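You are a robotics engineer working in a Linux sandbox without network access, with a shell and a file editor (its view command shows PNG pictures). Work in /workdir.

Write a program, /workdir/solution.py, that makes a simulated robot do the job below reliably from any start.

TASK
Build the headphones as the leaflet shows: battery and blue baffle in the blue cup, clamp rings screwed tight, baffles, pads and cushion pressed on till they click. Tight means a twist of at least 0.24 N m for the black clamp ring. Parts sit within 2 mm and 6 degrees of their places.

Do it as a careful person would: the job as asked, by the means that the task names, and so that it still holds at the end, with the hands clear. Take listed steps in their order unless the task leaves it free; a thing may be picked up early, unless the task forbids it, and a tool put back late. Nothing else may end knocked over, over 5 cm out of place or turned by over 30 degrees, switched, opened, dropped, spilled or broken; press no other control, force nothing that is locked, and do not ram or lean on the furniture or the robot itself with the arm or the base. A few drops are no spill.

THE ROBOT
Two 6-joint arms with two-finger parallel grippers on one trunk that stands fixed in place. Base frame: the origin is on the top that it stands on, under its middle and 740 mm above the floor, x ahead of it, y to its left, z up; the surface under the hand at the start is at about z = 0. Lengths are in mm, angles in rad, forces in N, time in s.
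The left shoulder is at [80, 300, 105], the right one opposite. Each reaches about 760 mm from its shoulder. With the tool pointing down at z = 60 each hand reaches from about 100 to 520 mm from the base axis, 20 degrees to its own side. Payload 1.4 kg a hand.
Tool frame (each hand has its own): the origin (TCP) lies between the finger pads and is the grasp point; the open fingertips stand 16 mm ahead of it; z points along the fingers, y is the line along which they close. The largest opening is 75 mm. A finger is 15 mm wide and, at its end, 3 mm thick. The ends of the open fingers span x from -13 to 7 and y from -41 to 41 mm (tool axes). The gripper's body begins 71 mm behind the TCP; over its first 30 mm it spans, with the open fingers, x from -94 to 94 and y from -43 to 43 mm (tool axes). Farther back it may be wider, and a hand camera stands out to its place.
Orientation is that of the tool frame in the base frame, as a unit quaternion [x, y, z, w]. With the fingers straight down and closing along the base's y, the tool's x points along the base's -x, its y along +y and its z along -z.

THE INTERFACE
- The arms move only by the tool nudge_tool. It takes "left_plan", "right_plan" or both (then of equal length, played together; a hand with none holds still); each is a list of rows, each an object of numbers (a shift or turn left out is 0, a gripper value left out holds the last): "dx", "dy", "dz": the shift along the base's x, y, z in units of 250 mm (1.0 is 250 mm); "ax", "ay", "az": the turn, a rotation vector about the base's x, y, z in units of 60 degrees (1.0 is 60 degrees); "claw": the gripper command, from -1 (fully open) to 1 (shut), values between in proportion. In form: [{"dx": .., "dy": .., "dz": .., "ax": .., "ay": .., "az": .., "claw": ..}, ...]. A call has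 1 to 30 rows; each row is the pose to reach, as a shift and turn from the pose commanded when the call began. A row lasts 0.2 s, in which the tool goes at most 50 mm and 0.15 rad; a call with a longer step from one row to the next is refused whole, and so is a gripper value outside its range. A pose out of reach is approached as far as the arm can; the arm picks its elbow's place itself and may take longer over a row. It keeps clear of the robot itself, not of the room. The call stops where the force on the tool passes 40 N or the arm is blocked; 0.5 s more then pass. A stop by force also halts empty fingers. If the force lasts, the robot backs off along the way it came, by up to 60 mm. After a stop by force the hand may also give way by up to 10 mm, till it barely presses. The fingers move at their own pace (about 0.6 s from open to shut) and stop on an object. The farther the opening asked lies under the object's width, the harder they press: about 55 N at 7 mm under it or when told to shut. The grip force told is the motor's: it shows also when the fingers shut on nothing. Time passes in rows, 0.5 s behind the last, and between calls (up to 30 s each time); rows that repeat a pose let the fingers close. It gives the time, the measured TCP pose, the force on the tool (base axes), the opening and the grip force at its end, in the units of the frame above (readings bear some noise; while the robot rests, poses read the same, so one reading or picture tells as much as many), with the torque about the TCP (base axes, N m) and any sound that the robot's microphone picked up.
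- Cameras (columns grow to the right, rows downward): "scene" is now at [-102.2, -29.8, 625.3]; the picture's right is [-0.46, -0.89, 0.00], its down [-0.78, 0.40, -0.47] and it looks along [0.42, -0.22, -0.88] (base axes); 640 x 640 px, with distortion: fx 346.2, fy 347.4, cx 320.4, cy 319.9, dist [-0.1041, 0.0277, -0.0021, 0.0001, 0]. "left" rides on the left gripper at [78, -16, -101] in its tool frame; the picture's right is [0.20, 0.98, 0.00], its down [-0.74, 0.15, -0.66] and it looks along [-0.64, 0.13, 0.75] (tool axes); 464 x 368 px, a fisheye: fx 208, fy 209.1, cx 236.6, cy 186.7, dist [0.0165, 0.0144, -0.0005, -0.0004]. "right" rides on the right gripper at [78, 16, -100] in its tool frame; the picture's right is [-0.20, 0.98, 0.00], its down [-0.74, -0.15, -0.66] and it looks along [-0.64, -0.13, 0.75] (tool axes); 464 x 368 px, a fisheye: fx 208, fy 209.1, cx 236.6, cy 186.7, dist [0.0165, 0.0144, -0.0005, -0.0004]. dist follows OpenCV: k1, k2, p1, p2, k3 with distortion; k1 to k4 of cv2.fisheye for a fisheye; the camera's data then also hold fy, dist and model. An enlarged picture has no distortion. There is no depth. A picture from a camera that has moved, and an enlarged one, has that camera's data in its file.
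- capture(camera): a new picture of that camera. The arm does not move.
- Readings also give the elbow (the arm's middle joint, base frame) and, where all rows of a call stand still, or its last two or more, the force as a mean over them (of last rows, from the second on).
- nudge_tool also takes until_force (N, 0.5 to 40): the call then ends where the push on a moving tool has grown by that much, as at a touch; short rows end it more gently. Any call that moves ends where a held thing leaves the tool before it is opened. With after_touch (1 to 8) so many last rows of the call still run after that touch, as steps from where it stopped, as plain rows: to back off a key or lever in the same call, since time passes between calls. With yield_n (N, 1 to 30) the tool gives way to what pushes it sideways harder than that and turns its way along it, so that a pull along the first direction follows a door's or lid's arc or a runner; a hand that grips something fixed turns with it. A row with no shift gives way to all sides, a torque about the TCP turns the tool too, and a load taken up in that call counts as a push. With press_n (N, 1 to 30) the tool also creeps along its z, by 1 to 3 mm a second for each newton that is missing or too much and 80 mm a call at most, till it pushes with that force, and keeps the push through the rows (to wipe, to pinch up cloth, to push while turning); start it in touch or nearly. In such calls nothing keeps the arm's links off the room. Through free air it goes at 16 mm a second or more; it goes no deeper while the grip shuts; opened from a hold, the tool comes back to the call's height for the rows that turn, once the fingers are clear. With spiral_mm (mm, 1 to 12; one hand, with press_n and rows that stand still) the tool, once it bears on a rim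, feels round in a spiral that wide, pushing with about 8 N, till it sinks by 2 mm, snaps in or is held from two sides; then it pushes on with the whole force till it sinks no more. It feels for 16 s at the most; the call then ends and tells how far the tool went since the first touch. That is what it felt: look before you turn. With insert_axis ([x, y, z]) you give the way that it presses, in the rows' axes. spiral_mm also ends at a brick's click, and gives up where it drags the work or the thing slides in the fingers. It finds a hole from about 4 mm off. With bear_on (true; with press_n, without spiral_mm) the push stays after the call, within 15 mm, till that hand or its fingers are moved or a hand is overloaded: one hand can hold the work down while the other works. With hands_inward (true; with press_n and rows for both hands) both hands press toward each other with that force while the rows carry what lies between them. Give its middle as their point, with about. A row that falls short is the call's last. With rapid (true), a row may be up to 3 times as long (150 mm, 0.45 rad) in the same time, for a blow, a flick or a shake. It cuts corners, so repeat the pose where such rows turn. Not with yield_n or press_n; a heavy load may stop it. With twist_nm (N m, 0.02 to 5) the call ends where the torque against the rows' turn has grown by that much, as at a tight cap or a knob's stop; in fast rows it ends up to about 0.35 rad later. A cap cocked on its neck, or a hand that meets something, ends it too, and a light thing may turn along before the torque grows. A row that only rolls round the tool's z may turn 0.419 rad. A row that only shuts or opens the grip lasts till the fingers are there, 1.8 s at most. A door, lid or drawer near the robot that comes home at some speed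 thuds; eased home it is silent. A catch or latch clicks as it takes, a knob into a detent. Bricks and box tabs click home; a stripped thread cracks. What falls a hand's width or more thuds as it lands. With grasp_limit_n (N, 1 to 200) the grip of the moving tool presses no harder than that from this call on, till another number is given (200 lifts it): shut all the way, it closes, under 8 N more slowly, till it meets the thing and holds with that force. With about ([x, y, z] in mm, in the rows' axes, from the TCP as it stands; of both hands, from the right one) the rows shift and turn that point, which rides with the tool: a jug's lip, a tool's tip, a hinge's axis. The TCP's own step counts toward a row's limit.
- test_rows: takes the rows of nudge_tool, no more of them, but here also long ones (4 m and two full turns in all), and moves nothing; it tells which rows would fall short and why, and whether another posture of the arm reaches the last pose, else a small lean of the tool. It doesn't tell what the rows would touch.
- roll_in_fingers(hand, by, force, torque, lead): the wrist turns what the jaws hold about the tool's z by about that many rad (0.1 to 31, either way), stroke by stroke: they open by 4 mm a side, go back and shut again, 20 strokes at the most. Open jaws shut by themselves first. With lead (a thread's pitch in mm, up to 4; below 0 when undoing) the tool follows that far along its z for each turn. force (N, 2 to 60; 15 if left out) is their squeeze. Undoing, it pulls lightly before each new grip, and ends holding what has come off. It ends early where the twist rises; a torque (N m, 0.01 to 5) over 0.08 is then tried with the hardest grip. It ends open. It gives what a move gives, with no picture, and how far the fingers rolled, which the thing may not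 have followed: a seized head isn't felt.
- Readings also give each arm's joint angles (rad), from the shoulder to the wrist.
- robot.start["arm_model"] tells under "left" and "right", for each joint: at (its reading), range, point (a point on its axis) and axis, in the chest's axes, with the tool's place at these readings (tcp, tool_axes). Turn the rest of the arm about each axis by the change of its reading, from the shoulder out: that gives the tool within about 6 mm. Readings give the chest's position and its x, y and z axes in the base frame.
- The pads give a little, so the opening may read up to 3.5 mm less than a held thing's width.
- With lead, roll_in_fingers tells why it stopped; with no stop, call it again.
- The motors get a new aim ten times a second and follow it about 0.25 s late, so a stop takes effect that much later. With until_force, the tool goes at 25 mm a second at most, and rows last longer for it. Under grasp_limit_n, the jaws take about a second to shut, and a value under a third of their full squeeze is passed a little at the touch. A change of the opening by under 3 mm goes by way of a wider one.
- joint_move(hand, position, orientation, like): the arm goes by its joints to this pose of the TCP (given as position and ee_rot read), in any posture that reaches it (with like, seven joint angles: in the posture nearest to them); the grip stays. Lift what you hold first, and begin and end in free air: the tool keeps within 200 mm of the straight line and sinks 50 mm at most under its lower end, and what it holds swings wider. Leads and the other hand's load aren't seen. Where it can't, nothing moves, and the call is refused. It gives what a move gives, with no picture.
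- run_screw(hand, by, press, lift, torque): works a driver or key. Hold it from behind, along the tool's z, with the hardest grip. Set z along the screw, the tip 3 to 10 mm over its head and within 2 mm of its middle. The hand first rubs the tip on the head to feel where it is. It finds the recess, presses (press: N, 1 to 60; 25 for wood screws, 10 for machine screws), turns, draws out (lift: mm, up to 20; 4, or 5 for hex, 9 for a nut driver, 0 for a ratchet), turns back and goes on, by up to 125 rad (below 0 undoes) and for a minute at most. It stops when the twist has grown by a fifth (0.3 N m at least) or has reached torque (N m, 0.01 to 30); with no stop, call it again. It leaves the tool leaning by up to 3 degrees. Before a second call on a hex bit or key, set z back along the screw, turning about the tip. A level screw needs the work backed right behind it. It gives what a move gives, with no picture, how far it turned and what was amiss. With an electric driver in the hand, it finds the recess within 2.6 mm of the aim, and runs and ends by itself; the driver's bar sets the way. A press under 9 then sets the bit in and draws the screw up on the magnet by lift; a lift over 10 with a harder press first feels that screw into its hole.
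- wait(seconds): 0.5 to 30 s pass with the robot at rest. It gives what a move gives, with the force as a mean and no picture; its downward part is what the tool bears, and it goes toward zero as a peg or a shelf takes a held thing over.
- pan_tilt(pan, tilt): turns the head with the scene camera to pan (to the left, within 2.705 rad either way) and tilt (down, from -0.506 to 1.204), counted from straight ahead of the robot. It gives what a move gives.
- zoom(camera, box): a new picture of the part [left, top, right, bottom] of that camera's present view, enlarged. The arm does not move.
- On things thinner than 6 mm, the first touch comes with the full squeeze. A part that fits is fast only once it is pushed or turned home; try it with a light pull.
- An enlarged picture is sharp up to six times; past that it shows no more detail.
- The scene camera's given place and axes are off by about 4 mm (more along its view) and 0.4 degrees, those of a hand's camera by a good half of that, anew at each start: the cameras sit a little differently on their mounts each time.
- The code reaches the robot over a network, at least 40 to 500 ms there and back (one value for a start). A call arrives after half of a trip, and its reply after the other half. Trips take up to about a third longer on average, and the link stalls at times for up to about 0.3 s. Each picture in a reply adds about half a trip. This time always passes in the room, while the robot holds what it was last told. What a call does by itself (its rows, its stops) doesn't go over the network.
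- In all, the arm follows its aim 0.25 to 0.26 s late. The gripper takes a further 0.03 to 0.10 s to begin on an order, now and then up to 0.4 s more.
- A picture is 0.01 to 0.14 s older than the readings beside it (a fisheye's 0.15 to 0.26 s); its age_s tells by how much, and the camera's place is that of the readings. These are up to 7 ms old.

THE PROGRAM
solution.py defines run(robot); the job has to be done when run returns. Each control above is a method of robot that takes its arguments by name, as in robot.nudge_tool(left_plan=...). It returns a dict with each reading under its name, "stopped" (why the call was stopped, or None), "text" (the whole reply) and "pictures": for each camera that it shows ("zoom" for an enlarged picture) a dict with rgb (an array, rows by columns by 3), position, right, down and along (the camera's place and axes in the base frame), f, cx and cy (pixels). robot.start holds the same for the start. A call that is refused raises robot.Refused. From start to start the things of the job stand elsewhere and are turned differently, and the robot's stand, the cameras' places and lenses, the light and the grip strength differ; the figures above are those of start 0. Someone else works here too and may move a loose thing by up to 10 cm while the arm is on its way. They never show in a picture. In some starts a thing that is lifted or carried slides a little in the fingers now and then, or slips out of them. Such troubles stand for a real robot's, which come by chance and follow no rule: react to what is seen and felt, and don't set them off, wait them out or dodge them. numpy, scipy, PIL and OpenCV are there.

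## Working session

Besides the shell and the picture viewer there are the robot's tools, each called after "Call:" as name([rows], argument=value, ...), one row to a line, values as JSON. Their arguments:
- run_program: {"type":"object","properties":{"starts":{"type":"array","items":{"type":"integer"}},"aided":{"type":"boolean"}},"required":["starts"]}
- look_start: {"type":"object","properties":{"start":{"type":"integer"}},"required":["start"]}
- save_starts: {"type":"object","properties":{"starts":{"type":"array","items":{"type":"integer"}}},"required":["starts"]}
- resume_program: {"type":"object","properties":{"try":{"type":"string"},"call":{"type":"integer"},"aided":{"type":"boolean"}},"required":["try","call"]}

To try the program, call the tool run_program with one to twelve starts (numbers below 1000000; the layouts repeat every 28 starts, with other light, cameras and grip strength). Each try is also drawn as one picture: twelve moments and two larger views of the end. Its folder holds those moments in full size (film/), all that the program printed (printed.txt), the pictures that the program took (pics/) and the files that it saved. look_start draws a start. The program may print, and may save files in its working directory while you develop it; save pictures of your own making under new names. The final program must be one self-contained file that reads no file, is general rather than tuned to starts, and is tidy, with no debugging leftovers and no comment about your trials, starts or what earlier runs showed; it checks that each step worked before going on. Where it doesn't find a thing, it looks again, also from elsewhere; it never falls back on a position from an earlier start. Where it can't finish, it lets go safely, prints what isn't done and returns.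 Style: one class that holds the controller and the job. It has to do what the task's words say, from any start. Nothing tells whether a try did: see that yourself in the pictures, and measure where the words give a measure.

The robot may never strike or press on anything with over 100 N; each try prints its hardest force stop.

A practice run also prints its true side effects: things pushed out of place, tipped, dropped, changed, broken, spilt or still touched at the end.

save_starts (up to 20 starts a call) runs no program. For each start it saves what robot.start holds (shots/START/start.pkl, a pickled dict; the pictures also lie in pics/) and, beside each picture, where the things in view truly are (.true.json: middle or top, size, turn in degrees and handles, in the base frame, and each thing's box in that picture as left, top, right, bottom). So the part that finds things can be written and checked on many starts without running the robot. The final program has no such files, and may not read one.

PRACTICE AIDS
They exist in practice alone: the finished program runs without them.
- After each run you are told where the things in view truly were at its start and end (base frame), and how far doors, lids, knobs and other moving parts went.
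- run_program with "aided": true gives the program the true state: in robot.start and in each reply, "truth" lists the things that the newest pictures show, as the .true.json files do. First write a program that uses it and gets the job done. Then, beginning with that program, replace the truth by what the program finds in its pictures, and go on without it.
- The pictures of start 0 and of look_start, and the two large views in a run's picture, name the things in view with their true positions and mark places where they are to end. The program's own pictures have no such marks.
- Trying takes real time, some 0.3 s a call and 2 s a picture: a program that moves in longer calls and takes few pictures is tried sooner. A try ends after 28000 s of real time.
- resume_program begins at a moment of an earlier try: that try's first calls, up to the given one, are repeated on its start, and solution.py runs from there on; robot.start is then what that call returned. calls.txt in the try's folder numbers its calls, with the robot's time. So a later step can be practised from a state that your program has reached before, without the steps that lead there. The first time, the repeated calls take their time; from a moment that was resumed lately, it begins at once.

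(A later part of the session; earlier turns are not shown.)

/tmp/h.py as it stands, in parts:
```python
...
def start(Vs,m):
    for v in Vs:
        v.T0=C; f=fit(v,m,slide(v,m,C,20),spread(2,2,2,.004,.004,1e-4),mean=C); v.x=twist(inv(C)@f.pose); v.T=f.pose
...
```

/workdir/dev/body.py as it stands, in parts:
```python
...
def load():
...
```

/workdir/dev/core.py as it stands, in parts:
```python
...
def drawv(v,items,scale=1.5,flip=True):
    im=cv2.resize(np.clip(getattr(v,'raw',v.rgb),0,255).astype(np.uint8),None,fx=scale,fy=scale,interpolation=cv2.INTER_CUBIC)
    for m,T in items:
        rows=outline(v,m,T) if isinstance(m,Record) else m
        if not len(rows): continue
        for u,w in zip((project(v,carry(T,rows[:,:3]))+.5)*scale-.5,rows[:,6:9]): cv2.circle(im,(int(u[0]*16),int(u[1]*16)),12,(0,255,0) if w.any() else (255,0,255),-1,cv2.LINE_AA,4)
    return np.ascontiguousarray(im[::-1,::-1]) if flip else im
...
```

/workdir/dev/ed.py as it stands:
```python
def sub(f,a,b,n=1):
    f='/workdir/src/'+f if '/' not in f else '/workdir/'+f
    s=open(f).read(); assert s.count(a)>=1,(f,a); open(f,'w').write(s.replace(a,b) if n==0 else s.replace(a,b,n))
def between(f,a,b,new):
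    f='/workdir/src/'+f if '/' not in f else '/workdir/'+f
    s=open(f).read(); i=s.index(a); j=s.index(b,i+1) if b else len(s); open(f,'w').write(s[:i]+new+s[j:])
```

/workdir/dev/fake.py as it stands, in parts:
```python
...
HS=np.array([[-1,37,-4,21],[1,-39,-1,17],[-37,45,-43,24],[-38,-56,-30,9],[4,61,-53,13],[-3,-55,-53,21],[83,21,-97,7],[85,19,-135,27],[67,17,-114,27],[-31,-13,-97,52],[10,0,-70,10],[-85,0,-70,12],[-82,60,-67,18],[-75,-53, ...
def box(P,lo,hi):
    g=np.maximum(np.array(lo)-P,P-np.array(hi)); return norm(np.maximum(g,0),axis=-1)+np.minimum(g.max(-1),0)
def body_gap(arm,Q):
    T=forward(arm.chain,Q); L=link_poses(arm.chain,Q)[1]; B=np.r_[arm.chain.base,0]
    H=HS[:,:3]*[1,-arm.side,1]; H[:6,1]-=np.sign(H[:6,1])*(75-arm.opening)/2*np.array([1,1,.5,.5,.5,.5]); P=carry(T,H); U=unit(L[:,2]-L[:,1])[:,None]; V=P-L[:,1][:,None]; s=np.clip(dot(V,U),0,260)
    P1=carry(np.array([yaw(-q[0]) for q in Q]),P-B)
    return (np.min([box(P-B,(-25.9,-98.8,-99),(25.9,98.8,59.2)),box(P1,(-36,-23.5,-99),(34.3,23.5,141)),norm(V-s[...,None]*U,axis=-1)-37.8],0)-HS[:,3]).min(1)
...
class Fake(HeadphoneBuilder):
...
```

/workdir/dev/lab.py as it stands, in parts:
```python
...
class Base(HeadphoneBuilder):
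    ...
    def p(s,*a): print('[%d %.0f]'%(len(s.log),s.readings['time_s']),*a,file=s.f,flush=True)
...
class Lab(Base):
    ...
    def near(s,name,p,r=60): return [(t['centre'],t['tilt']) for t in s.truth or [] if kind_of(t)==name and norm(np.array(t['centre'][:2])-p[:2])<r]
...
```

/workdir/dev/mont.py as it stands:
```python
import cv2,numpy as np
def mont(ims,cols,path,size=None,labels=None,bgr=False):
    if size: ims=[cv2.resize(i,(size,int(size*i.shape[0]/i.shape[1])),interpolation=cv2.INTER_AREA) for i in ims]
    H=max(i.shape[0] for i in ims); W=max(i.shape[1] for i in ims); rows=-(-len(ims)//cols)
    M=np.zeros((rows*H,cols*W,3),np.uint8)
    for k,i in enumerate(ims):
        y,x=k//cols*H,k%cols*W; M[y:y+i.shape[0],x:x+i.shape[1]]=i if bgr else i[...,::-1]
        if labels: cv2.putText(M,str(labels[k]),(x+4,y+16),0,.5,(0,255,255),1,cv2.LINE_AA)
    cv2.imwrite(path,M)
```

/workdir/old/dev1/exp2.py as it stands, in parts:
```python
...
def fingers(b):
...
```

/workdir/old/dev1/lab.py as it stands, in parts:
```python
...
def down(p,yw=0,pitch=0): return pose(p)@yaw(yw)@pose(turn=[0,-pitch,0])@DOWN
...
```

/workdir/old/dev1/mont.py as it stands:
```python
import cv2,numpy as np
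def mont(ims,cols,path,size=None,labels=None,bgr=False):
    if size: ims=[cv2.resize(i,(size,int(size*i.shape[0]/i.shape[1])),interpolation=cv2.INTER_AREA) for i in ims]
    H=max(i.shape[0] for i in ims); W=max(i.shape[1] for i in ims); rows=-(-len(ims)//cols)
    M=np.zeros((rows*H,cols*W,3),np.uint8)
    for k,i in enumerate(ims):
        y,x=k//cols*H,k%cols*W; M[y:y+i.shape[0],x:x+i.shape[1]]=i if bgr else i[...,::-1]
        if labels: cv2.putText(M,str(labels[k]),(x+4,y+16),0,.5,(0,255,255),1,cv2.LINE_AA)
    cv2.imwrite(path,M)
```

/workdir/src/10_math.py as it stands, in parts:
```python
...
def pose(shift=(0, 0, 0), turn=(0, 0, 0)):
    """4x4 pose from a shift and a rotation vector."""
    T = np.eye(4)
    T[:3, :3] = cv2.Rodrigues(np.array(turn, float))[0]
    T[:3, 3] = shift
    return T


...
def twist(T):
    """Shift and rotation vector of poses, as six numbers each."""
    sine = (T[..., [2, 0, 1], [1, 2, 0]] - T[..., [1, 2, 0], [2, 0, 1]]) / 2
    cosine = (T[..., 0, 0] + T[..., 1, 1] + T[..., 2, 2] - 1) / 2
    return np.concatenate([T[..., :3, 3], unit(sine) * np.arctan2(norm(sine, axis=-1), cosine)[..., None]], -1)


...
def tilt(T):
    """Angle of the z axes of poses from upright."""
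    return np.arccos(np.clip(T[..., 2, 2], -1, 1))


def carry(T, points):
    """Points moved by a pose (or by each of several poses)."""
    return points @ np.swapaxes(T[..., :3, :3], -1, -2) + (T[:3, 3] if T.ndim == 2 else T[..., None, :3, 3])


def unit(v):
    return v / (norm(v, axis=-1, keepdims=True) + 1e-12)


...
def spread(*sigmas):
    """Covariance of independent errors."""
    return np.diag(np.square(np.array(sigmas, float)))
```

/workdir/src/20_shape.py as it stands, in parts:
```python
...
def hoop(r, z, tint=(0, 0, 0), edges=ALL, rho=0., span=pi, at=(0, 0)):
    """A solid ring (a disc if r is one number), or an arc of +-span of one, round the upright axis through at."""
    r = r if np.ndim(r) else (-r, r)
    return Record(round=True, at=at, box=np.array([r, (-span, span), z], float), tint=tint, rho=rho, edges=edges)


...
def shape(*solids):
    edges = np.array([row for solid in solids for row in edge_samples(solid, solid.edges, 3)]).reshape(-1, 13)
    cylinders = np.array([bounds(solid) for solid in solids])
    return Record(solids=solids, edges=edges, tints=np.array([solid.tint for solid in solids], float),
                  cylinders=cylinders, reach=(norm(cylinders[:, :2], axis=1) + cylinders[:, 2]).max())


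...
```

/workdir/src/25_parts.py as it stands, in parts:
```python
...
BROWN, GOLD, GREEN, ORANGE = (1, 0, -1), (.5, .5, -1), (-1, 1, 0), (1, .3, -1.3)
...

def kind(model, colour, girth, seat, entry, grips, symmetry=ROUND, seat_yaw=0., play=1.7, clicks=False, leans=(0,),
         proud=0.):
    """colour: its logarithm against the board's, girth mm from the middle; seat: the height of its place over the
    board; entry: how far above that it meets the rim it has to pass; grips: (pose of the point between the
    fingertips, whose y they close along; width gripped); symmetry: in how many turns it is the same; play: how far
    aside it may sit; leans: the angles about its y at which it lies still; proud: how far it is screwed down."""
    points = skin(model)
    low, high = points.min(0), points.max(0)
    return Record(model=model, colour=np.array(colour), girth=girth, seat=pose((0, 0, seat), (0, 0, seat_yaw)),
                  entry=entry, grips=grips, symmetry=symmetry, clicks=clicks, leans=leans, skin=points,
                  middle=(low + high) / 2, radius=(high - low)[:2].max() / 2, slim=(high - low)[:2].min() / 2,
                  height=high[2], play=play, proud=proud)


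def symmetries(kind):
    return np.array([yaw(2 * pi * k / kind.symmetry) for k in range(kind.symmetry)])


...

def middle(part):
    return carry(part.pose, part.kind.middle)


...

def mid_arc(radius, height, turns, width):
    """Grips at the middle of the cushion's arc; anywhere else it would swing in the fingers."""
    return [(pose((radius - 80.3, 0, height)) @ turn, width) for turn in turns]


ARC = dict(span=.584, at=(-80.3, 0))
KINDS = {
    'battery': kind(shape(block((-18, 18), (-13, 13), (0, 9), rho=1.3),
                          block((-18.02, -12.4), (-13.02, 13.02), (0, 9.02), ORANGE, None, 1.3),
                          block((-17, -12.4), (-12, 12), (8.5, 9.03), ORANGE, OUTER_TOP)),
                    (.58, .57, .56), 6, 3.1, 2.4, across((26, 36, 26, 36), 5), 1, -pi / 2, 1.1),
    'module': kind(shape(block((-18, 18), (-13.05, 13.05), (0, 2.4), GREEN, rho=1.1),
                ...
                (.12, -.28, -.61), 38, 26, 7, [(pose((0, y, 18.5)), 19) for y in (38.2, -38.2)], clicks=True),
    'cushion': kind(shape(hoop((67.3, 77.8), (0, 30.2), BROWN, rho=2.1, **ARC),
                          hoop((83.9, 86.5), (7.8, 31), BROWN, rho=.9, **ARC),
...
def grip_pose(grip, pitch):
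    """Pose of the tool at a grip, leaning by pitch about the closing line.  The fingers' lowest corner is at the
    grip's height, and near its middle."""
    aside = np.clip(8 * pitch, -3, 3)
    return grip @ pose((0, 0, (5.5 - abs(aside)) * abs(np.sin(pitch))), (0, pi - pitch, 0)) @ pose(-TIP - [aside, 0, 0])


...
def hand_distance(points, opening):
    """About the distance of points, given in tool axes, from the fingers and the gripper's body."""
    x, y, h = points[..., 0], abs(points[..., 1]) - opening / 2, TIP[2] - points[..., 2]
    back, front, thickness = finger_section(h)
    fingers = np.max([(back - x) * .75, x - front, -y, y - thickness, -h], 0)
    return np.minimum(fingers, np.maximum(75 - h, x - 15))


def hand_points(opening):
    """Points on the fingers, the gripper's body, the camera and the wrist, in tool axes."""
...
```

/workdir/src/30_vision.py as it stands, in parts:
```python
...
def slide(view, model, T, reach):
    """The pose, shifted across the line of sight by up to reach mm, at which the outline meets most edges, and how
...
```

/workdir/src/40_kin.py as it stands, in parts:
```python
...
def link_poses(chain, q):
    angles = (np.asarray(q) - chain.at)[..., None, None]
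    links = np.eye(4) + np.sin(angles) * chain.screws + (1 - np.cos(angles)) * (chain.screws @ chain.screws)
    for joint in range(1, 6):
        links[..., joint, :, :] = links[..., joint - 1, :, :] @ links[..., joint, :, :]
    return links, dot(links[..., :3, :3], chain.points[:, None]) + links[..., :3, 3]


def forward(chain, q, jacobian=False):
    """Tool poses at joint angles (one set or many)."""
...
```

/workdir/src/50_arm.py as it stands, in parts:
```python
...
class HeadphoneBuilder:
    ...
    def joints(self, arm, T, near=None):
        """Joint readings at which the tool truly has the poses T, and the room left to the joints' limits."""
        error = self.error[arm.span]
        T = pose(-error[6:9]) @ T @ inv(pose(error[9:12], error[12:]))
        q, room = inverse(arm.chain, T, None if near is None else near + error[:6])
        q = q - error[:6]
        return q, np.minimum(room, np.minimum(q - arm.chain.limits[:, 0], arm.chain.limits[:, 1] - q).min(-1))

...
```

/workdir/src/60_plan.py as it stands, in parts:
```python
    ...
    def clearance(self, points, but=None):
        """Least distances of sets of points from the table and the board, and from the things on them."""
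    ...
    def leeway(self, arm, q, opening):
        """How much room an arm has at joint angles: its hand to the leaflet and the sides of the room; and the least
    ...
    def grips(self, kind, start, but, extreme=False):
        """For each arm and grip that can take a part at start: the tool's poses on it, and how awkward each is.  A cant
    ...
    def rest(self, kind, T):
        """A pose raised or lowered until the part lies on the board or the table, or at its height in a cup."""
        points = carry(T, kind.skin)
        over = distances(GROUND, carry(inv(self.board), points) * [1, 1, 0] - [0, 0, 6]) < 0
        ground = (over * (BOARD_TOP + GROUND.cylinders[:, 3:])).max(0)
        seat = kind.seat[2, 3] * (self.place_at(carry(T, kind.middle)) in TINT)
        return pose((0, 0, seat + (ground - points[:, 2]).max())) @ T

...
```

```bash
cd /workdir && export PYTHONPATH=$PYTHONPATH:dev && cat > /tmp/a.py <<'E'
from fake import *
import fake
def parts(arm,Q):
    T=forward(arm.chain,Q); L=link_poses(arm.chain,Q)[1]; B=np.r_[arm.chain.base,0]
    H=HS[:,:3]*[1,-arm.side,1]; H[:6,1]-=np.sign(H[:6,1])*(75-arm.opening)/2*np.array([1,1,.5,.5,.5,.5]); P=carry(T,H); U=unit(L[:,2]-L[:,1])[:,None]; V=P-L[:,1][:,None]; s=np.clip(dot(V,U),0,260)
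    P1=carry(np.array([yaw(-q[0]) for q in Q]),P-B)
    G=np.array([box(P-B,(-25.9,-98.8,-99),(25.9,98.8,59.2)),box(P1,(-36,-23.5,-99),(34.3,23.5,141)),norm(V-s[...,None]*U,axis=-1)-37.8])-HS[:,3]
    return G
for n,name,at,ai in (24,'felt',(141,348),0),(3,'felt',(151,-280),1),(6,'felt',(129,-219),1):
    b=Fake(n); arm=b.arms[ai]; arm.opening=54
    part=min([p for p in b.loose if p.name==name],key=lambda p:norm(middle(p)[:2]-at) if n!=24 else -id(p)*0+(0 if norm(middle(p)[:2]-[6,-148])>5 else 1)); part.pose=b.rest(part.kind,pose((*at,0)))
    grip=part.kind.grips[0][0]; print(n)
    for pitch in np.arange(-7,1)/10:
        P=part.pose@symmetries(part.kind)@grip_pose(grip,pitch)
        q,room=b.joints(arm,P); G=parts(arm,q); g=G.min((0,2)); ground,gap=b.clearance(carry(P,hand_points(54)),part)
        ok=(room>.04)&(ground>.5)&(gap>1)
        for k in np.argsort(-np.where(ok,g,-99))[:2]:
            if not ok[k]: continue
            up=[body_gap(arm,b.joints(arm,(pose((0,0,z))@P[k])[None],q[k][None])[0])[0] for z in (20,40,60)]; ax=[body_gap(arm,b.joints(arm,(P[k]@pose((0,0,-z)))[None],q[k][None])[0])[0] for z in (20,40,60)]
            print(' pitch %.1f q6 %.2f body %.0f by'%(pitch,q[k,5],g[k]),np.unravel_index(G[:,k].argmin(),G[:,k].shape),'up',np.round(up),'axis',np.round(ax),'lee %.0f'%b.leeway(arm,q[k],54)[1])
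E
python3 /tmp/a.py | sed 's/np.int64//g' | cut -c1-330
```

```text
24
 pitch -0.7 q6 0.38 body -23 by ((0), (5)) up [-18. -11.   2.] axis [-8.  2. -0.] lee -7
 pitch -0.7 q6 0.45 body -26 by ((0), (3)) up [-26. -14. -14.] axis [-25. -14.  -7.] lee -19
 pitch -0.6 q6 0.26 body -4 by ((0), (5)) up [ 7. 12. 13.] axis [ 8. 18. 23.] lee 4
 pitch -0.6 q6 -0.18 body -4 by ((2), (7)) up [-3. -0.  3.] axis [ 4. 11. 18.] lee 1
 pitch -0.5 q6 0.19 body 8 by ((0), (5)) up [15. 16. 18.] axis [18. 24. 30.] lee -5
 pitch -0.5 q6 -0.00 body -3 by ((2), (7)) up [-1.  2.  6.] axis [ 5. 12. 19.] lee 11
 pitch -0.4 q6 0.22 body 6 by ((0), (5)) up [12. 15. 16.] axis [14. 21. 27.] lee -8
 pitch -0.4 q6 -0.56 body -0 by ((2), (4)) up [-11. -14.  -8.] axis [-5. -1.  9.] lee 5
 pitch -0.3 q6 0.25 body 4 by ((0), (5)) up [10. 15. 15.] axis [11. 17. 24.] lee -6
 pitch -0.3 q6 -0.64 body -5 by ((2), (4)) up [-16. -18. -11.] axis [-12.  -9.   1.] lee -3
 pitch -0.2 q6 0.28 body 2 by ((0), (5)) up [ 7. 13. 15.] axis [ 8. 15. 21.] lee -5
 pitch -0.2 q6 -0.57 body -4 by ((2), (8)) up [-8. -9. -2.] axis [-4. -2.  7.] lee 5
 pitch -0.1 q6 0.31 body -1 by ((2), (8)) up [ 4. 10. 14.] axis [ 4. 11. 19.] lee -13
 pitch -0.1 q6 -0.65 body -3 by ((2), (4)) up [-13. -14.  -6.] axis [-11. -11.  -2.] lee -4
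 pitch 0.0 q6 0.35 body -4 by ((2), (8)) up [ 1.  8. 13.] axis [ 1.  8. 13.] lee -18
 pitch 0.0 q6 -0.73 body -6 by ((2), (4)) up [-18. -19. -10.] axis [-18. -19. -10.] lee -12
3
 pitch -0.7 q6 -0.46 body -14 by ((0), (2)) up [-14. -18. -17.] axis [-17. -21.  -6.] lee -11
 pitch -0.7 q6 -0.51 body -26 by ((0), (12)) up [-26. -29. -28.] axis [-32. -25. -11.] lee -12
 pitch -0.6 q6 0.07 body 8 by ((2), (7)) up [ 9. 11. 14.] axis [15. 22. 28.] lee 8
 pitch -0.6 q6 -0.45 body -4 by ((2), (7)) up [-2. -7. -5.] axis [-0.  3. 10.] lee 3
 pitch -0.5 q6 0.28 body 19 by ((2), (7)) up [22. 21. 11.] axis [24. 29. 35.] lee 0
 pitch -0.5 q6 0.08 body 2 by ((2), (7)) up [ 5.  8. 12.] axis [10. 17. 23.] lee 0
 pitch -0.4 q6 0.31 body 17 by ((2), (7)) up [21. 19. 10.] axis [22. 28. 32.] lee 2
 pitch -0.4 q6 0.43 body 14 by ((2), (5)) up [6. 4. 5.] axis [14. 19. 23.] lee 17
 pitch -0.3 q6 0.35 body 15 by ((2), (8)) up [15. 13.  9.] axis [20. 25. 25.] lee 6
 pitch -0.3 q6 0.48 body 9 by ((2), (5)) up [ 1. -1.  3.] axis [ 6. 10. 17.] lee 13
 pitch -0.2 q6 0.40 body 13 by ((2), (8)) up [9. 8. 8.] axis [13. 15. 18.] lee 0
 pitch -0.2 q6 0.54 body 3 by ((2), (5)) up [-5. -7. -1.] axis [-1.  1.  9.] lee 8
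 pitch -0.1 q6 0.45 body 10 by ((2), (5)) up [3. 2. 7.] axis [ 5.  6. 12.] lee -3
 pitch -0.1 q6 0.61 body -2 by ((2), (5)) up [-10. -12.  -5.] axis [-9. -8. -0.] lee -1
 pitch 0.0 q6 0.51 body 3 by ((2), (9)) up [-2. -4.  2.] axis [-2. -4.  2.] lee -3
 pitch 0.0 q6 0.69 body -6 by ((2), (5)) up [-15. -17.  -9.] axis [-15. -17.  -9.] lee -9
6
 pitch -0.7 q6 -0.31 body -7 by ((0), (4)) up [-6. -6.  5.] axis [-10.  -7.   5.] lee -3
 pitch -0.7 q6 -0.39 body -11 by ((0), (4)) up [-7. -7.  5.] axis [-13. -19.  -6.] lee -9
 pitch -0.6 q6 0.22 body 26 by ((0), (0)) up [26. 26. 29.] axis [32. 37. 41.] lee 12
 pitch -0.6 q6 0.12 body 19 by ((0), (0)) up [19. 19. 24.] axis [26. 31. 36.] lee 15
 pitch -0.5 q6 0.35 body 31 by ((0), (0)) up [31. 29. 21.] axis [37. 41. 46.] lee 15
 pitch -0.5 q6 0.25 body 24 by ((2), (7)) up [24. 25. 27.] axis [29. 34. 39.] lee 6
 pitch -0.4 q6 0.40 body 29 by ((0), (0)) up [25. 23. 19.] axis [32. 38. 39.] lee 17
 pitch -0.4 q6 0.28 body 21 by ((2), (7)) up [23. 23. 25.] axis [26. 31. 37.] lee 4
 pitch -0.3 q6 0.44 body 25 by ((2), (5)) up [19. 17. 18.] axis [24. 29. 33.] lee 20
 pitch -0.3 q6 0.31 body 18 by ((2), (7)) up [21. 21. 24.] axis [23. 29. 35.] lee 5
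 pitch -0.2 q6 0.49 body 20 by ((2), (5)) up [13. 12. 16.] axis [17. 19. 27.] lee 16
 pitch -0.2 q6 0.34 body 16 by ((2), (8)) up [20. 20. 24.] axis [21. 27. 33.] lee 1
 pitch -0.1 q6 0.55 body 14 by ((2), (5)) up [ 8.  7. 12.] axis [ 9. 10. 17.] lee 13
 pitch -0.1 q6 0.38 body 12 by ((2), (8)) up [17. 19. 23.] axis [17. 23. 28.] lee 1
 pitch 0.0 q6 0.62 body 9 by ((2), (5)) up [2. 1. 7.] axis [2. 1. 7.] lee 9
 pitch 0.0 q6 0.43 body 9 by ((2), (8)) up [14. 15. 19.] axis [14. 15. 19.] lee -5
```

```bash
cd /workdir && export PYTHONPATH=$PYTHONPATH:dev && cat > /tmp/a.py <<'E'
from fake import *
from body import load
T,L,Q,Y,why=load(); print(len(Y),Y.sum(),L[0].round())
def gaps(HS,T,L,n=8,r=37,top=59,hx=26,hy=99):
    P=carry(T,HS[:,:3]); links=(L[:,:2,None]+np.diff(L[:,:3],axis=1)[:,:,None]*np.arange(1,n+1)[:,None]/n).reshape(len(L),-1,3)
    return (np.minimum(box(P,(-hx,-hy,-99),(hx,hy,top)),norm(P[:,:,None]-links[:,None],axis=-1).min(-1)-r)-HS[:,3]).min(1)
def rep(g): print('hit pct',np.percentile(g[Y],[5,50,95,99,100]).round(1),'free pct',np.percentile(g[~Y],[0,.2,1,3]).round(1),'err',min(((g[Y]>t).sum()+(g[~Y]<t).sum(),t) for t in np.arange(-8,8,.5)))
rep(gaps(HS,T,L)); rep(gaps(HS,T,L,6)); rep(gaps(HS,T,L,6,36))
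for k in range(14): print(k,HS[k],end=' '); rep(gaps(np.delete(HS,k,0),T,L,6,36))
E
python3 /tmp/a.py | sed 's/np.int64//g; s/np.float64//g' | cut -c1-330
```

```text
7849 795 [[  -0.    0.   64.]
 [   5.  -19.  105.]
 [ -12.   49.  359.]
 [  47. -193.  400.]
 [  57. -233.  327.]
 [  48. -196.  291.]]
hit pct [-8.8 -2.   5.  39.6 84.3] free pct [-8.8 -5.  -1.8  0.4] err ((416), (-1.0))
hit pct [-8.5 -1.8  5.2 39.2 84.3] free pct [-8.8 -4.  -1.5  0.6] err ((424), (0.0))
hit pct [-8.  -1.1  5.9 40.1 84.3] free pct [-8.8 -3.8 -1.1  1.2] err ((440), (1.0))
0 [-1. 37. -4. 21.] hit pct [-8.  -0.6 12.9 40.1 90.5] free pct [-8.8 -3.6 -0.7  1.6] err ((452), (1.0))
1 [  1. -39.  -1.  17.] hit pct [-8.  -0.4 14.6 40.1 84.3] free pct [-8.8 -3.6 -0.8  1.5] err ((475), (1.0))
2 [-37.  45. -43.  24.] hit pct [-8.  -0.9  7.  40.1 84.3] free pct [-8.8 -3.8 -0.9  1.3] err ((447), (0.0))
3 [-38. -56. -30.   9.] hit pct [-8.  -1.1  6.3 40.1 84.3] free pct [-8.8 -3.8 -1.   1.3] err ((442), (1.0))
4 [  4.  61. -53.  13.] hit pct [-7.9 -0.7 14.6 40.6 84.3] free pct [-8.8 -3.8 -0.8  1.4] err ((464), (1.0))
5 [ -3. -55. -53.  21.] hit pct [-7.8 -0.7 13.  45.5 84.3] free pct [-8.8 -3.2 -0.6  1.6] err ((454), (0.5))
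6 [ 83.  21. -97.   7.] hit pct [-7.9 -1.   5.9 40.1 84.3] free pct [-8.8 -3.8 -1.1  1.3] err ((438), (1.0))
7 [  85.   19. -135.   27.] hit pct [-7.7  0.1 14.6 45.8 84.3] free pct [-6.9 -3.6 -0.7  1.5] err ((513), (0.0))
8 [  67.   17. -114.   27.] hit pct [-7.9 -0.7  9.4 40.1 84.3] free pct [-8.8 -3.7 -0.9  1.4] err ((462), (1.0))
9 [-31. -13. -97.  52.] hit pct [-7.9 -1.   6.  40.1 84.3] free pct [-8.8 -3.8 -1.   1.3] err ((441), (1.0))
10 [ 10.   0. -70.  10.] hit pct [-8.  -1.1  5.9 40.1 84.3] free pct [-8.8 -3.8 -1.1  1.2] err ((441), (0.0))
11 [-85.   0. -70.  12.] hit pct [-8.  -1.1  5.9 40.1 84.3] free pct [-8.8 -3.8 -1.1  1.2] err ((440), (1.0))
12 [-82.  60. -67.  18.] hit pct [-7.8 -0.7 19.7 40.1 84.3] free pct [-8.8 -3.8 -1.   1.3] err ((466), (1.0))
13 [-75. -53. -68.  26.] hit pct [-7.8 -0.7 21.6 40.8 84.3] free pct [-8.8 -3.8 -0.8  1.3] err ((467), (1.0))
```

```bash
cd /workdir && export PYTHONPATH=$PYTHONPATH:dev && ls -la /tmp/*.pkl /tmp/*.py | head -30; cat dev/core.py | head -70; cat dev/ed.py
```

```text
-rw-r--r-- 1 agent agent     3294 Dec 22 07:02 /tmp/S.pkl
-rw-r--r-- 1 agent agent    10239 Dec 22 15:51 /tmp/T.pkl
-rw-r--r-- 1 agent agent      739 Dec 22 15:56 /tmp/a.py
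-rw-r--r-- 1 agent agent 39453170 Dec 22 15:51 /tmp/cush.pkl
-rw-r--r-- 1 agent agent     6339 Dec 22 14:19 /tmp/e.py
-rw-r--r-- 1 agent agent      541 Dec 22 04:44 /tmp/g.py
-rw-r--r-- 1 agent agent      970 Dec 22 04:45 /tmp/g2.py
-rw-r--r-- 1 agent agent     1736 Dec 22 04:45 /tmp/g3.py
-rw-r--r-- 1 agent agent     1498 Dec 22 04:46 /tmp/g4.py
-rw-r--r-- 1 agent agent      689 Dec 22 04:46 /tmp/g5.py
-rw-r--r-- 1 agent agent     1364 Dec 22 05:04 /tmp/h.py
-rw-r--r-- 1 agent agent      998 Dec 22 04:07 /tmp/k.py
-rw-r--r-- 1 agent agent      406 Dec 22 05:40 /tmp/l.py
-rw-r--r-- 1 agent agent      764 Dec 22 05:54 /tmp/m.py
-rw-r--r-- 1 agent agent      576 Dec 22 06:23 /tmp/o.py
-rw-r--r-- 1 agent agent    26774 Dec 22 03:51 /tmp/sets.pkl
-rw-r--r-- 1 agent agent     1237 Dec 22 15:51 /tmp/t.py
import glob,pickle,sys,os
_src=''.join(open(f).read() for f in sorted(glob.glob('/workdir/src/*.py')))
import linecache; linecache.cache['SRC']=(len(_src),None,_src.splitlines(True),'SRC'); exec(compile(_src,'SRC','exec'))
from mont import mont
np.set_printoptions(precision=2,suppress=True,linewidth=220)
def V(c):
    v=Record(lens={k:c[k] for k in c if k!='rgb'},raw=c['rgb'],rgb=cv2.GaussianBlur(c['rgb'].astype(np.float32),(0,0),.7),pose=axes_pose(c['position'],[c['right'],c['down'],c['along']]),blockers=[])
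    return v
def drawv(v,items,scale=1.5,flip=True):
    im=cv2.resize(np.clip(getattr(v,'raw',v.rgb),0,255).astype(np.uint8),None,fx=scale,fy=scale,interpolation=cv2.INTER_CUBIC)
    for m,T in items:
        rows=outline(v,m,T) if isinstance(m,Record) else m
        if not len(rows): continue
        for u,w in zip((project(v,carry(T,rows[:,:3]))+.5)*scale-.5,rows[:,6:9]): cv2.circle(im,(int(u[0]*16),int(u[1]*16)),12,(0,255,0) if w.any() else (255,0,255),-1,cv2.LINE_AA,4)
    return np.ascontiguousarray(im[::-1,::-1]) if flip else im
def loadv(tag):
    C=[]
    for n in(2,22,23,14):
        for p in pickle.load(open(f'/workdir/runs/006_start{n}/data.pkl','rb'))['pics']:
            if tag in p['tag']: v=V(p); v.n=n; v.P=p['P']; v.tag=p['tag']; v.true=[t for t in p['truth'] if norm(np.array(t['centre'])-p['P'])<3]; C.append(v)
    return C
def bundle(C,build,g,free,its=6,prior=spread(20,20,20,.1,.1,.1),reaches=(4,3,2,2,1.5,1.5,1.5,1.5,1.5,1.5),quiet=False):
    """C: views with .T ; build(g dict)->shape"""
    g=dict(g); ng=len(free); h=np.array([.01]*3+[1e-4]*3)
    def pts(m,v,T,idx,flip):
        e=m.edges[idx]; sight=unit(e[:,:3]-carry(inv(T),v.pose[:3,3])); side=unit(np.cross(e[:,3:6],sight))*flip
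        return e[:,:3]+e[:,12:13]*side
    for it in range(its):
        n=ng+6*len(C); A=np.zeros((n,n)); B=np.zeros(n); rs=[]; m=build(g); ms=[]
        for k in free:
            for d in(.002,-.002,.0002,-.0002):
                mm=build({**g,k:g[k]+d})
                if len(mm.edges)==len(m.edges): break
            ms.append((mm,d))
        for k,v in enumerate(C):
            T=v.T; rows=outline(v,m,T,2000); U,N,ok=find_edges(v,rows,T,reaches[it]); ok=ok>1.5; rows,U,N=rows[ok],U[ok],N[ok]
            e=m.edges; sight=unit(e[:,:3]-carry(inv(T),v.pose[:3,3])); side=unit(np.cross(e[:,3:6],sight)); fl=np.where(dot(side,e[:,6:9]+e[:,9:12])<0,-1,1)[:,None]
            from scipy.spatial import cKDTree
            idx=cKDTree(e[:,:3]+e[:,12:13]*side*fl).query(rows[:,:3])[1]
            f=lambda x,mm:dot(project(v,carry(T@pose(x[:3],x[3:]),pts(mm,v,T,idx,fl[idx])))-U,N)
            z=np.zeros(6); r=f(z,m); J=np.stack([(f(z,mm)-r)/d for mm,d in ms]+[(f(np.eye(6)[j]*h[j],m)-r)/h[j] for j in range(6)],1)
            w=1/(1+(r/max(reaches[it]/3,.5))**2); I=np.r_[:ng,ng+6*k:ng+6*k+6]
            A[np.ix_(I,I)]+=J.T@(J*w[:,None]); B[I]+=J.T@(w*r); rs.append(r)
        A+=np.diag(np.r_[np.ones(ng)*2,np.tile(1/np.diag(prior),len(C))]); x=-np.linalg.solve(A,B)
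        for j,k in enumerate(free): g[k]+=x[j]
        for k,v in enumerate(C): v.T=v.T@pose(x[ng+6*k:ng+6*k+3],x[ng+6*k+3:ng+6*k+6])
    sd=np.sqrt(np.diag(inv(A))[:ng])
    print(', '.join('%s=%.2f(%.2f)'%(k,g[k],s) for k,s in zip(free,sd)),'med',np.median(abs(np.concatenate(rs))).round(3)); return g
def multi(v,m,T,prior,starts,reach=50):
    o=[fit(v,m,slide(v,m,T@s,reach),prior,most=150) for s in starts]; b=max(o,key=lambda f:f.score)
    return fit(v,m,b.pose,prior,(3,2,1.5))
def bundle2(C,build,g,free,reaches=(5,4,3,2,2,1.5,1.5,1.5),sig=(1.,1,1,.004,.004,1e-4),common=(5,5,5,.003,.003,1e-4),only=None):
    """views carry .T0 (nominal pose of the shape); poses = T0 * (common + own)"""
    from scipy.spatial import cKDTree
    g=dict(g); ng=len(free); h=np.array([.01]*3+[1e-4]*3); X=np.array([getattr(v,'x',np.zeros(6)) for v in C]); c=X.mean(0); W=1/np.square(sig); g={k:x+.0137 for k,x in g.items()}
    def pts(m,v,T,idx,flip):
        e=m.edges[idx]; sight=unit(e[:,:3]-carry(inv(T),v.pose[:3,3])); return e[:,:3]+e[:,12:13]*unit(np.cross(e[:,3:6],sight))*flip
    for reach in reaches:
        n=ng+6+6*len(C); A=np.zeros((n,n)); B=np.zeros(n); rs=[]; m=build(g); ms=[]
        for k in free:
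            for d in(.002,-.002,.0002,-.0002):
                mm=build({**g,k:g[k]+d})
                if len(mm.edges)==len(m.edges): break
            ms.append((mm,d))
        for k,v in enumerate(C):
            P=lambda x:v.T0@pose(x[:3],x[3:]); T=P(X[k]); rows=outline(v,m,T,2000); U,N,ok=find_edges(v,rows,T,reach); ok=ok>1.5; rows,U,N=rows[ok],U[ok],N[ok]
            e=m.edges; sight=unit(e[:,:3]-carry(inv(T),v.pose[:3,3])); side=unit(np.cross(e[:,3:6],sight)); fl=np.where(dot(side,e[:,6:9]+e[:,9:12])<0,-1,1)[:,None]
            idx=cKDTree(e[:,:3]+e[:,12:13]*side*fl).query(rows[:,:3])[1]
            f=lambda x,mm:dot(project(v,carry(P(X[k]+x),pts(mm,v,T,idx,fl[idx])))-U,N)
            z=np.zeros(6); r=f(z,m); J=np.stack([(f(z,mm)-r)/d for mm,d in ms]+[(f(np.eye(6)[j]*h[j],m)-r)/h[j] for j in range(6)],1)
def sub(f,a,b,n=1):
    f='/workdir/src/'+f if '/' not in f else '/workdir/'+f
    s=open(f).read(); assert s.count(a)>=1,(f,a); open(f,'w').write(s.replace(a,b) if n==0 else s.replace(a,b,n))
def between(f,a,b,new):
    f='/workdir/src/'+f if '/' not in f else '/workdir/'+f
    s=open(f).read(); i=s.index(a); j=s.index(b,i+1) if b else len(s); open(f,'w').write(s[:i]+new+s[j:])
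```

```bash
cd /workdir && export PYTHONPATH=$PYTHONPATH:dev && cat /tmp/t.py; cat > /tmp/a.py <<'E'
from lab import *
C=pickle.load(open('/tmp/cush.pkl','rb')); print(type(C),len(C)); print(C[0].keys() if isinstance(C[0],dict) else type(C[0]))
T=pickle.load(open('/tmp/T.pkl','rb')); print(type(T),len(T))
E
python3 /tmp/a.py
```

```text
from lab import *
from mont import mont
g,C=pickle.load(open('/tmp/cush.pkl','rb')); print({k:round(float(x),3) for k,x in g.items() if k[1]=='s'})
A=dict(at=(-80.3,0))
M=shape(hoop((67.3,78.2),(0,30.5),BROWN,rho=2.6,span=g['ps'],**A),hoop((83.5,86.5),(7.9,31),BROWN,rho=1.2,span=g['ws'],**A),hoop((76.45,86.45),(28.3,31),BROWN,rho=1.1,span=g['ts'],**A))
def marks(v,model,T):
    rows=outline(v,model,T); f,n,s=find_edges(v,rows,T,2); p,_=edge_pixels(v,rows,T); im=cv2.resize(v.raw,None,fx=2,fy=2,interpolation=cv2.INTER_CUBIC); ok=abs(dot(f-p,n))<.8
    for a,b,c in zip(p,s,ok): cv2.circle(im,tuple((a*2+.5).round().astype(int).tolist()),2,(0,255,0) if c and b>5 else (255,255,0) if c and b>1.5 else (255,0,0),-1)
    lo=np.maximum(p.min(0)*2-30,0).astype(int); hi=(p.max(0)*2+30).astype(int); w=max(hi-lo); c=(lo+hi)//2; im=cv2.getRectSubPix(im,(int(w),int(w)),tuple(c.astype(float).tolist()))
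    return cv2.resize(im[::-1,::-1],(500,500))
ims=[]
for j in (15,39,44):
    lens,P,T,tool,op=C[j]; v=Record(lens=lens,pose=P,raw=lens['rgb'],rgb=cv2.GaussianBlur(lens['rgb'].astype(np.float32),(0,0),.7),softened={},blockers=[lambda p:hand_distance(carry(inv(tool),p),op)-.6]); ims.append(marks(v,M,T))
mont(ims,3,'/tmp/a.png',size=500)
<class 'tuple'> 2
dict_keys(['p0', 'p1', 'pz', 'pr', 'ps', 'w0', 'w1', 'wb', 'wz', 'wr', 'ws', 't0', 't1', 'tb', 'tz', 'tr', 'ts'])
<class 'list'> 61
```

```bash
cd /workdir && export PYTHONPATH=$PYTHONPATH:dev && cp /tmp/cush.pkl dev/cush.pkl && cat > /tmp/e1.py <<'E'
from ed import *
sub('25_parts.py',"ARC = dict(span=.584, at=(-80.3, 0))","ARC = dict(span=.584, at=(-80.3, 0))")
between('25_parts.py',"    'cushion': kind(","}\n\nCUP",'''    'cushion': kind(shape(hoop((67.3, 78.2), (0, 30.5), BROWN, rho=2.6, **ARC),
                          hoop((83.5, 86.5), (7.9, 31), BROWN, rho=1.2, **ARC),
                          hoop((76.5, 86.45), (28.3, 31), BROWN, rho=1.1, **ARC)),
                    (.01, -.38, -.73), 7, 0, 20, mid_arc(76.9, 19, 0, 20) + mid_arc(76.9, 18, pi, 20)
                    + mid_arc(72.5, 15.5, -pi / 2, 31) + mid_arc(71.5, 15.5, pi / 2, 31),
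                    1, clicks=True, leans={0: 0, .73: 0, pi / 2: .78, -pi / 2: -.5, pi: 2.2}),
''')
between('25_parts.py',"def mid_arc(","ARC = ",'''def mid_arc(radius, height, side, width):
    """Grips from one side at the middle of the cushion's arc; anywhere else it would swing in the fingers."""
    return [(pose((radius - 80.3, 0, height), (0, side, 0)) @ yaw(turn), width) for turn in (pi / 2, -pi / 2)]


''')
sub('25_parts.py',"clicks=False, leans=(0,),\n         proud=0.):","clicks=False, leans=None,\n         proud=0.):")
sub('25_parts.py','''aside it may sit; leans: the angles about its y at which it lies still; proud: how far it is screwed down."""''','''aside it may sit; leans: the angles about its y at which it lies still, each with the angle at which to let it go
    so that it rights itself by a step; proud: how far it is screwed down."""''')
sub('25_parts.py',"leans=leans, skin","leans=leans or {0: 0}, skin")
sub('25_parts.py','''def middle(part):''','''def nearest_lean(kind, T):
    """The lean of a part at rest that is nearest to a pose, and how near."""
    gap, lean = min((tilt(T @ pose(turn=(0, -lean, 0))), lean) for lean in kind.leans)
    return lean, gap


def middle(part):''')
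E
python3 /tmp/e1.py; cat > dev/tcush.py <<'E'
from lab import *
g,C=pickle.load(open('/workdir/dev/cush.pkl','rb')); K=KINDS['cushion']
def views():
    for lens,P,T,tool,op in C:
        yield Record(lens=lens,pose=P,raw=lens['rgb'],rgb=cv2.GaussianBlur(lens['rgb'].astype(np.float32),(0,0),.7),softened={},blockers=[lambda p,tool=tool,op=op:hand_distance(carry(inv(tool),p),op)-.6]),T
def test(loc,sig=(4,4,4,.05,.05,.1),n=2):
    rng=np.random.default_rng(0); E=[]; t=time.process_time()
    for v,T in views():
        for _ in range(n):
            G=T@pose(rng.normal(size=3)*sig[:3],rng.normal(size=3)*sig[3:]); f=loc(v,K,[G],14,(5,5,4,.06,.06,.15)); d=twist(inv(T)@f.pose); E.append([norm(d[:3]),norm(d[3:])*57.3,f.score])
    E=np.array(E); bad=(E[:,0]>1.5)|(E[:,1]>2.5); print('bad %d/%d'%(bad.sum(),len(E)),'score ok %.2f min %.2f'%(E[~bad,2].mean(),E[~bad,2].min()),'cpu %.2f'%((time.process_time()-t)/len(E))); print(E[bad].round(2).tolist(),np.nonzero(bad)[0]//n)
if __name__=='__main__': test(locate)
E
python3 dev/tcush.py
```

```text
bad 27/122 score ok 0.86 min 0.56 cpu 0.04
[[5.1, 4.68, 0.68], [5.42, 9.37, 0.67], [4.21, 8.2, 0.62], [7.62, 5.9, 0.5], [2.0, 1.37, 0.61], [3.86, 2.55, 0.57], [10.22, 7.49, 0.56], [8.78, 6.6, 0.5], [5.04, 6.68, 0.38], [2.96, 2.27, 0.62], [9.5, 7.49, 0.53], [10.0, 11.97, 0.39], [2.16, 1.89, 0.67], [7.67, 4.1, 0.58], [5.55, 4.31, 0.54], [3.6, 9.08, 0.33], [3.69, 4.36, 0.7], [12.16, 8.45, 0.46], [19.68, 14.59, 0.59], [12.37, 9.05, 0.7], [7.6, 5.81, 0.65], [5.66, 3.96, 0.54], [6.6, 4.32, 0.55], [17.49, 10.36, 0.51], [15.73, 10.86, 0.94], [15.71, 10.62, 0.93], [1.8, 1.73, 0.89]] [ 1  6 12 16 17 17 18 19 25 31 33 34 34 38 39 39 40 44 46 46 47 48 51 52 55 55 58]
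```

```bash
cd /workdir && export PYTHONPATH=$PYTHONPATH:dev && cat > /tmp/a.py <<'E'
from tcush import *
def mk(steps,nd,reaches,rounds,depths):
  def loc(view, kind, guesses, reach, sigmas):
    prior = spread(*sigmas[:5], sigmas[5] if kind.symmetry < ROUND else 1e-4)
    starts = sorted((slide(view, kind.model, pose(d*view.pose[:3,2])@T, reach) for T in guesses for d in depths), key=lambda start: -start[1])
    fits = [(fit(view, kind.model, T, prior, reaches, most=150), T)
            for T, _ in starts[:4 + len(starts) // 15] for reaches in ((10, 7, 5, 3, 2, 1.5), (4, 3, 2, 1.5))]
    best, T = max(fits, key=lambda entry: entry[0].score)
    L=np.array([1,1,1]+[kind.radius]*3)
    for _ in range(rounds):
        weak=np.linalg.eigh((best.info+inv(prior))/np.outer(L,L))[1].T[:nd]/L
        hops=[fit(view,kind.model,best.pose@pose(*np.split(s*w,2)),prior,reaches,mean=T,most=150) for w in weak for s in steps]
        hop=max(hops,key=lambda f:f.score)
        if hop.score<best.score+.03: break
        best=hop
    return fit(view, kind.model, best.pose, prior, (3, 2, 1.5), mean=T)
  return loc
for a in [((-5,5),2,(8,5,3,2,1.5),3,[0]),((-5,5),3,(10,7,5,3,2,1.5),3,[0]),((-4,4,-9,9),2,(10,7,5,3,2,1.5),3,[0]),((-5,5),3,(10,7,5,3,2,1.5),0,[-6,0,6]),((-6,6),2,(20,14,10,7,5,3,2,1.5),3,[0])]:
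    print(a); test(mk(*a))
E
python3 /tmp/a.py | cut -c1-400
```

```text
((-5, 5), 2, (8, 5, 3, 2, 1.5), 3, [0])Traceback (most recent call last):
  File "/tmp/a.py", line 19, in <module>
    print(a); test(mk(*a))
              ~~~~^^^^^^^^
  File "/workdir/dev/tcush.py", line 10, in test
    G=T@pose(rng.normal(size=3)*sig[:3],rng.normal(size=3)*sig[3:]); f=loc(v,K,[G],14,(5,5,4,.06,.06,.15)); d=twist(inv(T)@f.pose); E.append([norm(d[:3]),norm(d[3:])*57.3,f.score])
                                                                       ~~~^^^^^^^^^^^^^^^^^^^^^^^^^^^^^^^^
  File "/tmp/a.py", line 12, in loc
    hops=[fit(view,kind.model,best.pose@pose(*np.split(s*w,2)),prior,reaches,mean=T,most=150) for w in weak for s in steps]
                                                                     ^^^^^^^
UnboundLocalError: cannot access local variable 'reaches' where it is not associated with a value
```

```bash
cd /workdir && export PYTHONPATH=$PYTHONPATH:dev && sed -i 's/def mk(steps,nd,reaches,/def mk(steps,nd,RR,/; s/prior,reaches,mean=T/prior,RR,mean=T/' /tmp/a.py && python3 /tmp/a.py | cut -c1-400
```

```text
((-5, 5), 2, (8, 5, 3, 2, 1.5), 3, [0])
bad 18/122 score ok 0.85 min 0.58 cpu 0.12
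[[5.1, 4.68, 0.68], [5.42, 9.37, 0.67], [4.21, 8.2, 0.62], [7.62, 5.9, 0.5], [10.22, 7.49, 0.56], [9.5, 7.49, 0.53], [10.57, 10.42, 0.45], [2.24, 2.14, 0.63], [3.27, 3.44, 0.55], [3.69, 4.36, 0.7], [12.16, 8.45, 0.46], [19.68, 14.59, 0.59], [12.37, 9.05, 0.7], [7.6, 5.81, 0.65], [6.6, 4.32, 0.55], [17.49, 10.36, 0.51], [15.73, 10.86, 0.94], [15.71, 10.62, 0.93]] [ 1  6 12 16 18 33 34 34 39 40 44 4
((-5, 5), 3, (10, 7, 5, 3, 2, 1.5), 3, [0])
bad 11/122 score ok 0.85 min 0.58 cpu 0.15
[[5.42, 9.37, 0.67], [4.21, 8.2, 0.62], [11.2, 8.2, 0.54], [2.16, 1.89, 0.67], [3.37, 3.56, 0.54], [19.68, 14.59, 0.59], [12.37, 9.05, 0.7], [7.6, 5.81, 0.65], [13.02, 8.5, 0.57], [15.73, 10.86, 0.94], [15.71, 10.62, 0.93]] [ 6 12 34 34 39 46 46 47 52 55 55]
((-4, 4, -9, 9), 2, (10, 7, 5, 3, 2, 1.5), 3, [0])
bad 12/122 score ok 0.85 min 0.58 cpu 0.20
[[5.42, 9.37, 0.67], [4.21, 8.2, 0.62], [12.05, 8.76, 0.54], [2.32, 2.49, 0.69], [3.17, 3.38, 0.59], [3.69, 4.36, 0.7], [19.68, 14.59, 0.59], [12.37, 9.05, 0.7], [7.6, 5.81, 0.65], [13.13, 8.69, 0.56], [15.73, 10.86, 0.94], [15.71, 10.62, 0.93]] [ 6 12 34 34 39 40 46 46 47 52 55 55]
((-5, 5), 3, (10, 7, 5, 3, 2, 1.5), 0, [-6, 0, 6])
bad 14/122 score ok 0.86 min 0.56 cpu 0.14
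[[2.09, 1.35, 0.61], [9.19, 6.78, 0.56], [3.88, 4.21, 0.56], [9.25, 6.86, 0.55], [2.18, 1.77, 0.75], [8.55, 5.31, 0.57], [6.11, 4.57, 0.56], [5.32, 2.88, 0.56], [20.68, 15.15, 0.58], [10.42, 7.72, 0.69], [11.77, 7.91, 0.47], [17.49, 10.36, 0.51], [15.73, 10.92, 0.94], [15.71, 10.62, 0.93]] [17 18 33 34 34 38 39 44 46 46 48 52 55 55]
((-6, 6), 2, (20, 14, 10, 7, 5, 3, 2, 1.5), 3, [0])
bad 9/122 score ok 0.85 min 0.58 cpu 0.15
[[5.42, 9.37, 0.67], [4.21, 8.2, 0.62], [10.32, 7.49, 0.56], [2.09, 1.86, 0.71], [19.68, 14.59, 0.59], [7.6, 5.81, 0.65], [17.49, 10.36, 0.51], [15.73, 10.86, 0.94], [15.71, 10.62, 0.93]] [ 6 12 34 34 46 47 52 55 55]
```

```bash
cd /workdir && export PYTHONPATH=$PYTHONPATH:dev && sed -i 's/^for a in .*/R=(16,10,7,5,3,2,1.5)\nfor a in [((-6,6,-12,12),1,R,3,[-6,0,6]),((-6,6,-12,12),2,R,3,[-6,0,6]),((-6,6),3,R,3,[-6,0,6]),((-4,4,-8,8,-14,14),2,R,3,[0]),((-3,3,-6,6,-12,12),3,R,3,[0])]:/' /tmp/a.py && python3 /tmp/a.py | cut -c1-300
```

```text
((-6, 6, -12, 12), 1, (16, 10, 7, 5, 3, 2, 1.5), 3, [-6, 0, 6])
bad 7/122 score ok 0.85 min 0.58 cpu 0.21
[[8.85, 6.42, 0.55], [2.18, 1.77, 0.75], [8.55, 5.31, 0.57], [20.68, 15.15, 0.58], [13.07, 8.63, 0.57], [15.73, 10.92, 0.94], [15.71, 10.62, 0.93]] [34 34 38 46 52 55 55]
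((-6, 6, -12, 12), 2, (16, 10, 7, 5, 3, 2, 1.5), 3, [-6, 0, 6])
bad 6/122 score ok 0.85 min 0.58 cpu 0.30
[[8.85, 6.42, 0.55], [2.18, 1.77, 0.75], [20.68, 15.15, 0.58], [13.07, 8.63, 0.57], [15.73, 10.92, 0.94], [15.71, 10.62, 0.93]] [34 34 46 52 55 55]
((-6, 6), 3, (16, 10, 7, 5, 3, 2, 1.5), 3, [-6, 0, 6])
bad 7/122 score ok 0.85 min 0.58 cpu 0.29
[[8.85, 6.42, 0.55], [2.18, 1.77, 0.75], [6.11, 4.57, 0.56], [20.68, 15.15, 0.58], [13.07, 8.63, 0.57], [15.73, 10.92, 0.94], [15.71, 10.62, 0.93]] [34 34 39 46 52 55 55]
((-4, 4, -8, 8, -14, 14), 2, (16, 10, 7, 5, 3, 2, 1.5), 3, [0])
bad 8/122 score ok 0.84 min 0.58 cpu 0.36
[[5.42, 9.37, 0.67], [4.21, 8.2, 0.62], [10.82, 7.87, 0.57], [2.35, 2.39, 0.64], [19.68, 14.59, 0.59], [9.41, 6.83, 0.61], [15.73, 10.86, 0.94], [15.71, 10.62, 0.93]] [ 6 12 34 34 46 52 55 55]
((-3, 3, -6, 6, -12, 12), 3, (16, 10, 7, 5, 3, 2, 1.5), 3, [0])
bad 9/122 score ok 0.85 min 0.58 cpu 0.53
[[5.42, 9.37, 0.67], [4.21, 8.2, 0.62], [11.38, 8.28, 0.55], [2.3, 2.4, 0.67], [19.68, 14.59, 0.59], [10.64, 8.09, 0.67], [13.07, 8.63, 0.57], [15.73, 10.86, 0.94], [15.71, 10.62, 0.93]] [ 6 12 34 34 46 47 52 55 55]
```

```bash
cd /workdir && export PYTHONPATH=$PYTHONPATH:dev && cat > /tmp/b.py <<'E'
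from tcush import *
ims=[]
for j,(v,T) in enumerate(views()):
    if j in (34,46,52,55,6,47): ims.append(drawv(v,[(K.model,T)],1)); print(j,fit(v,K.model,T,spread(.1,.1,.1,.001,.001,.001),(1.5,)).score)
mont(ims,3,'/tmp/a.png',size=420)
E
python3 /tmp/b.py
```

```text
6 0.9338791907472351
34 0.6366640499580823
46 0.7798769334264946
47 0.6957370612669624
52 0.9132696709263239
55 0.695088095884669
```

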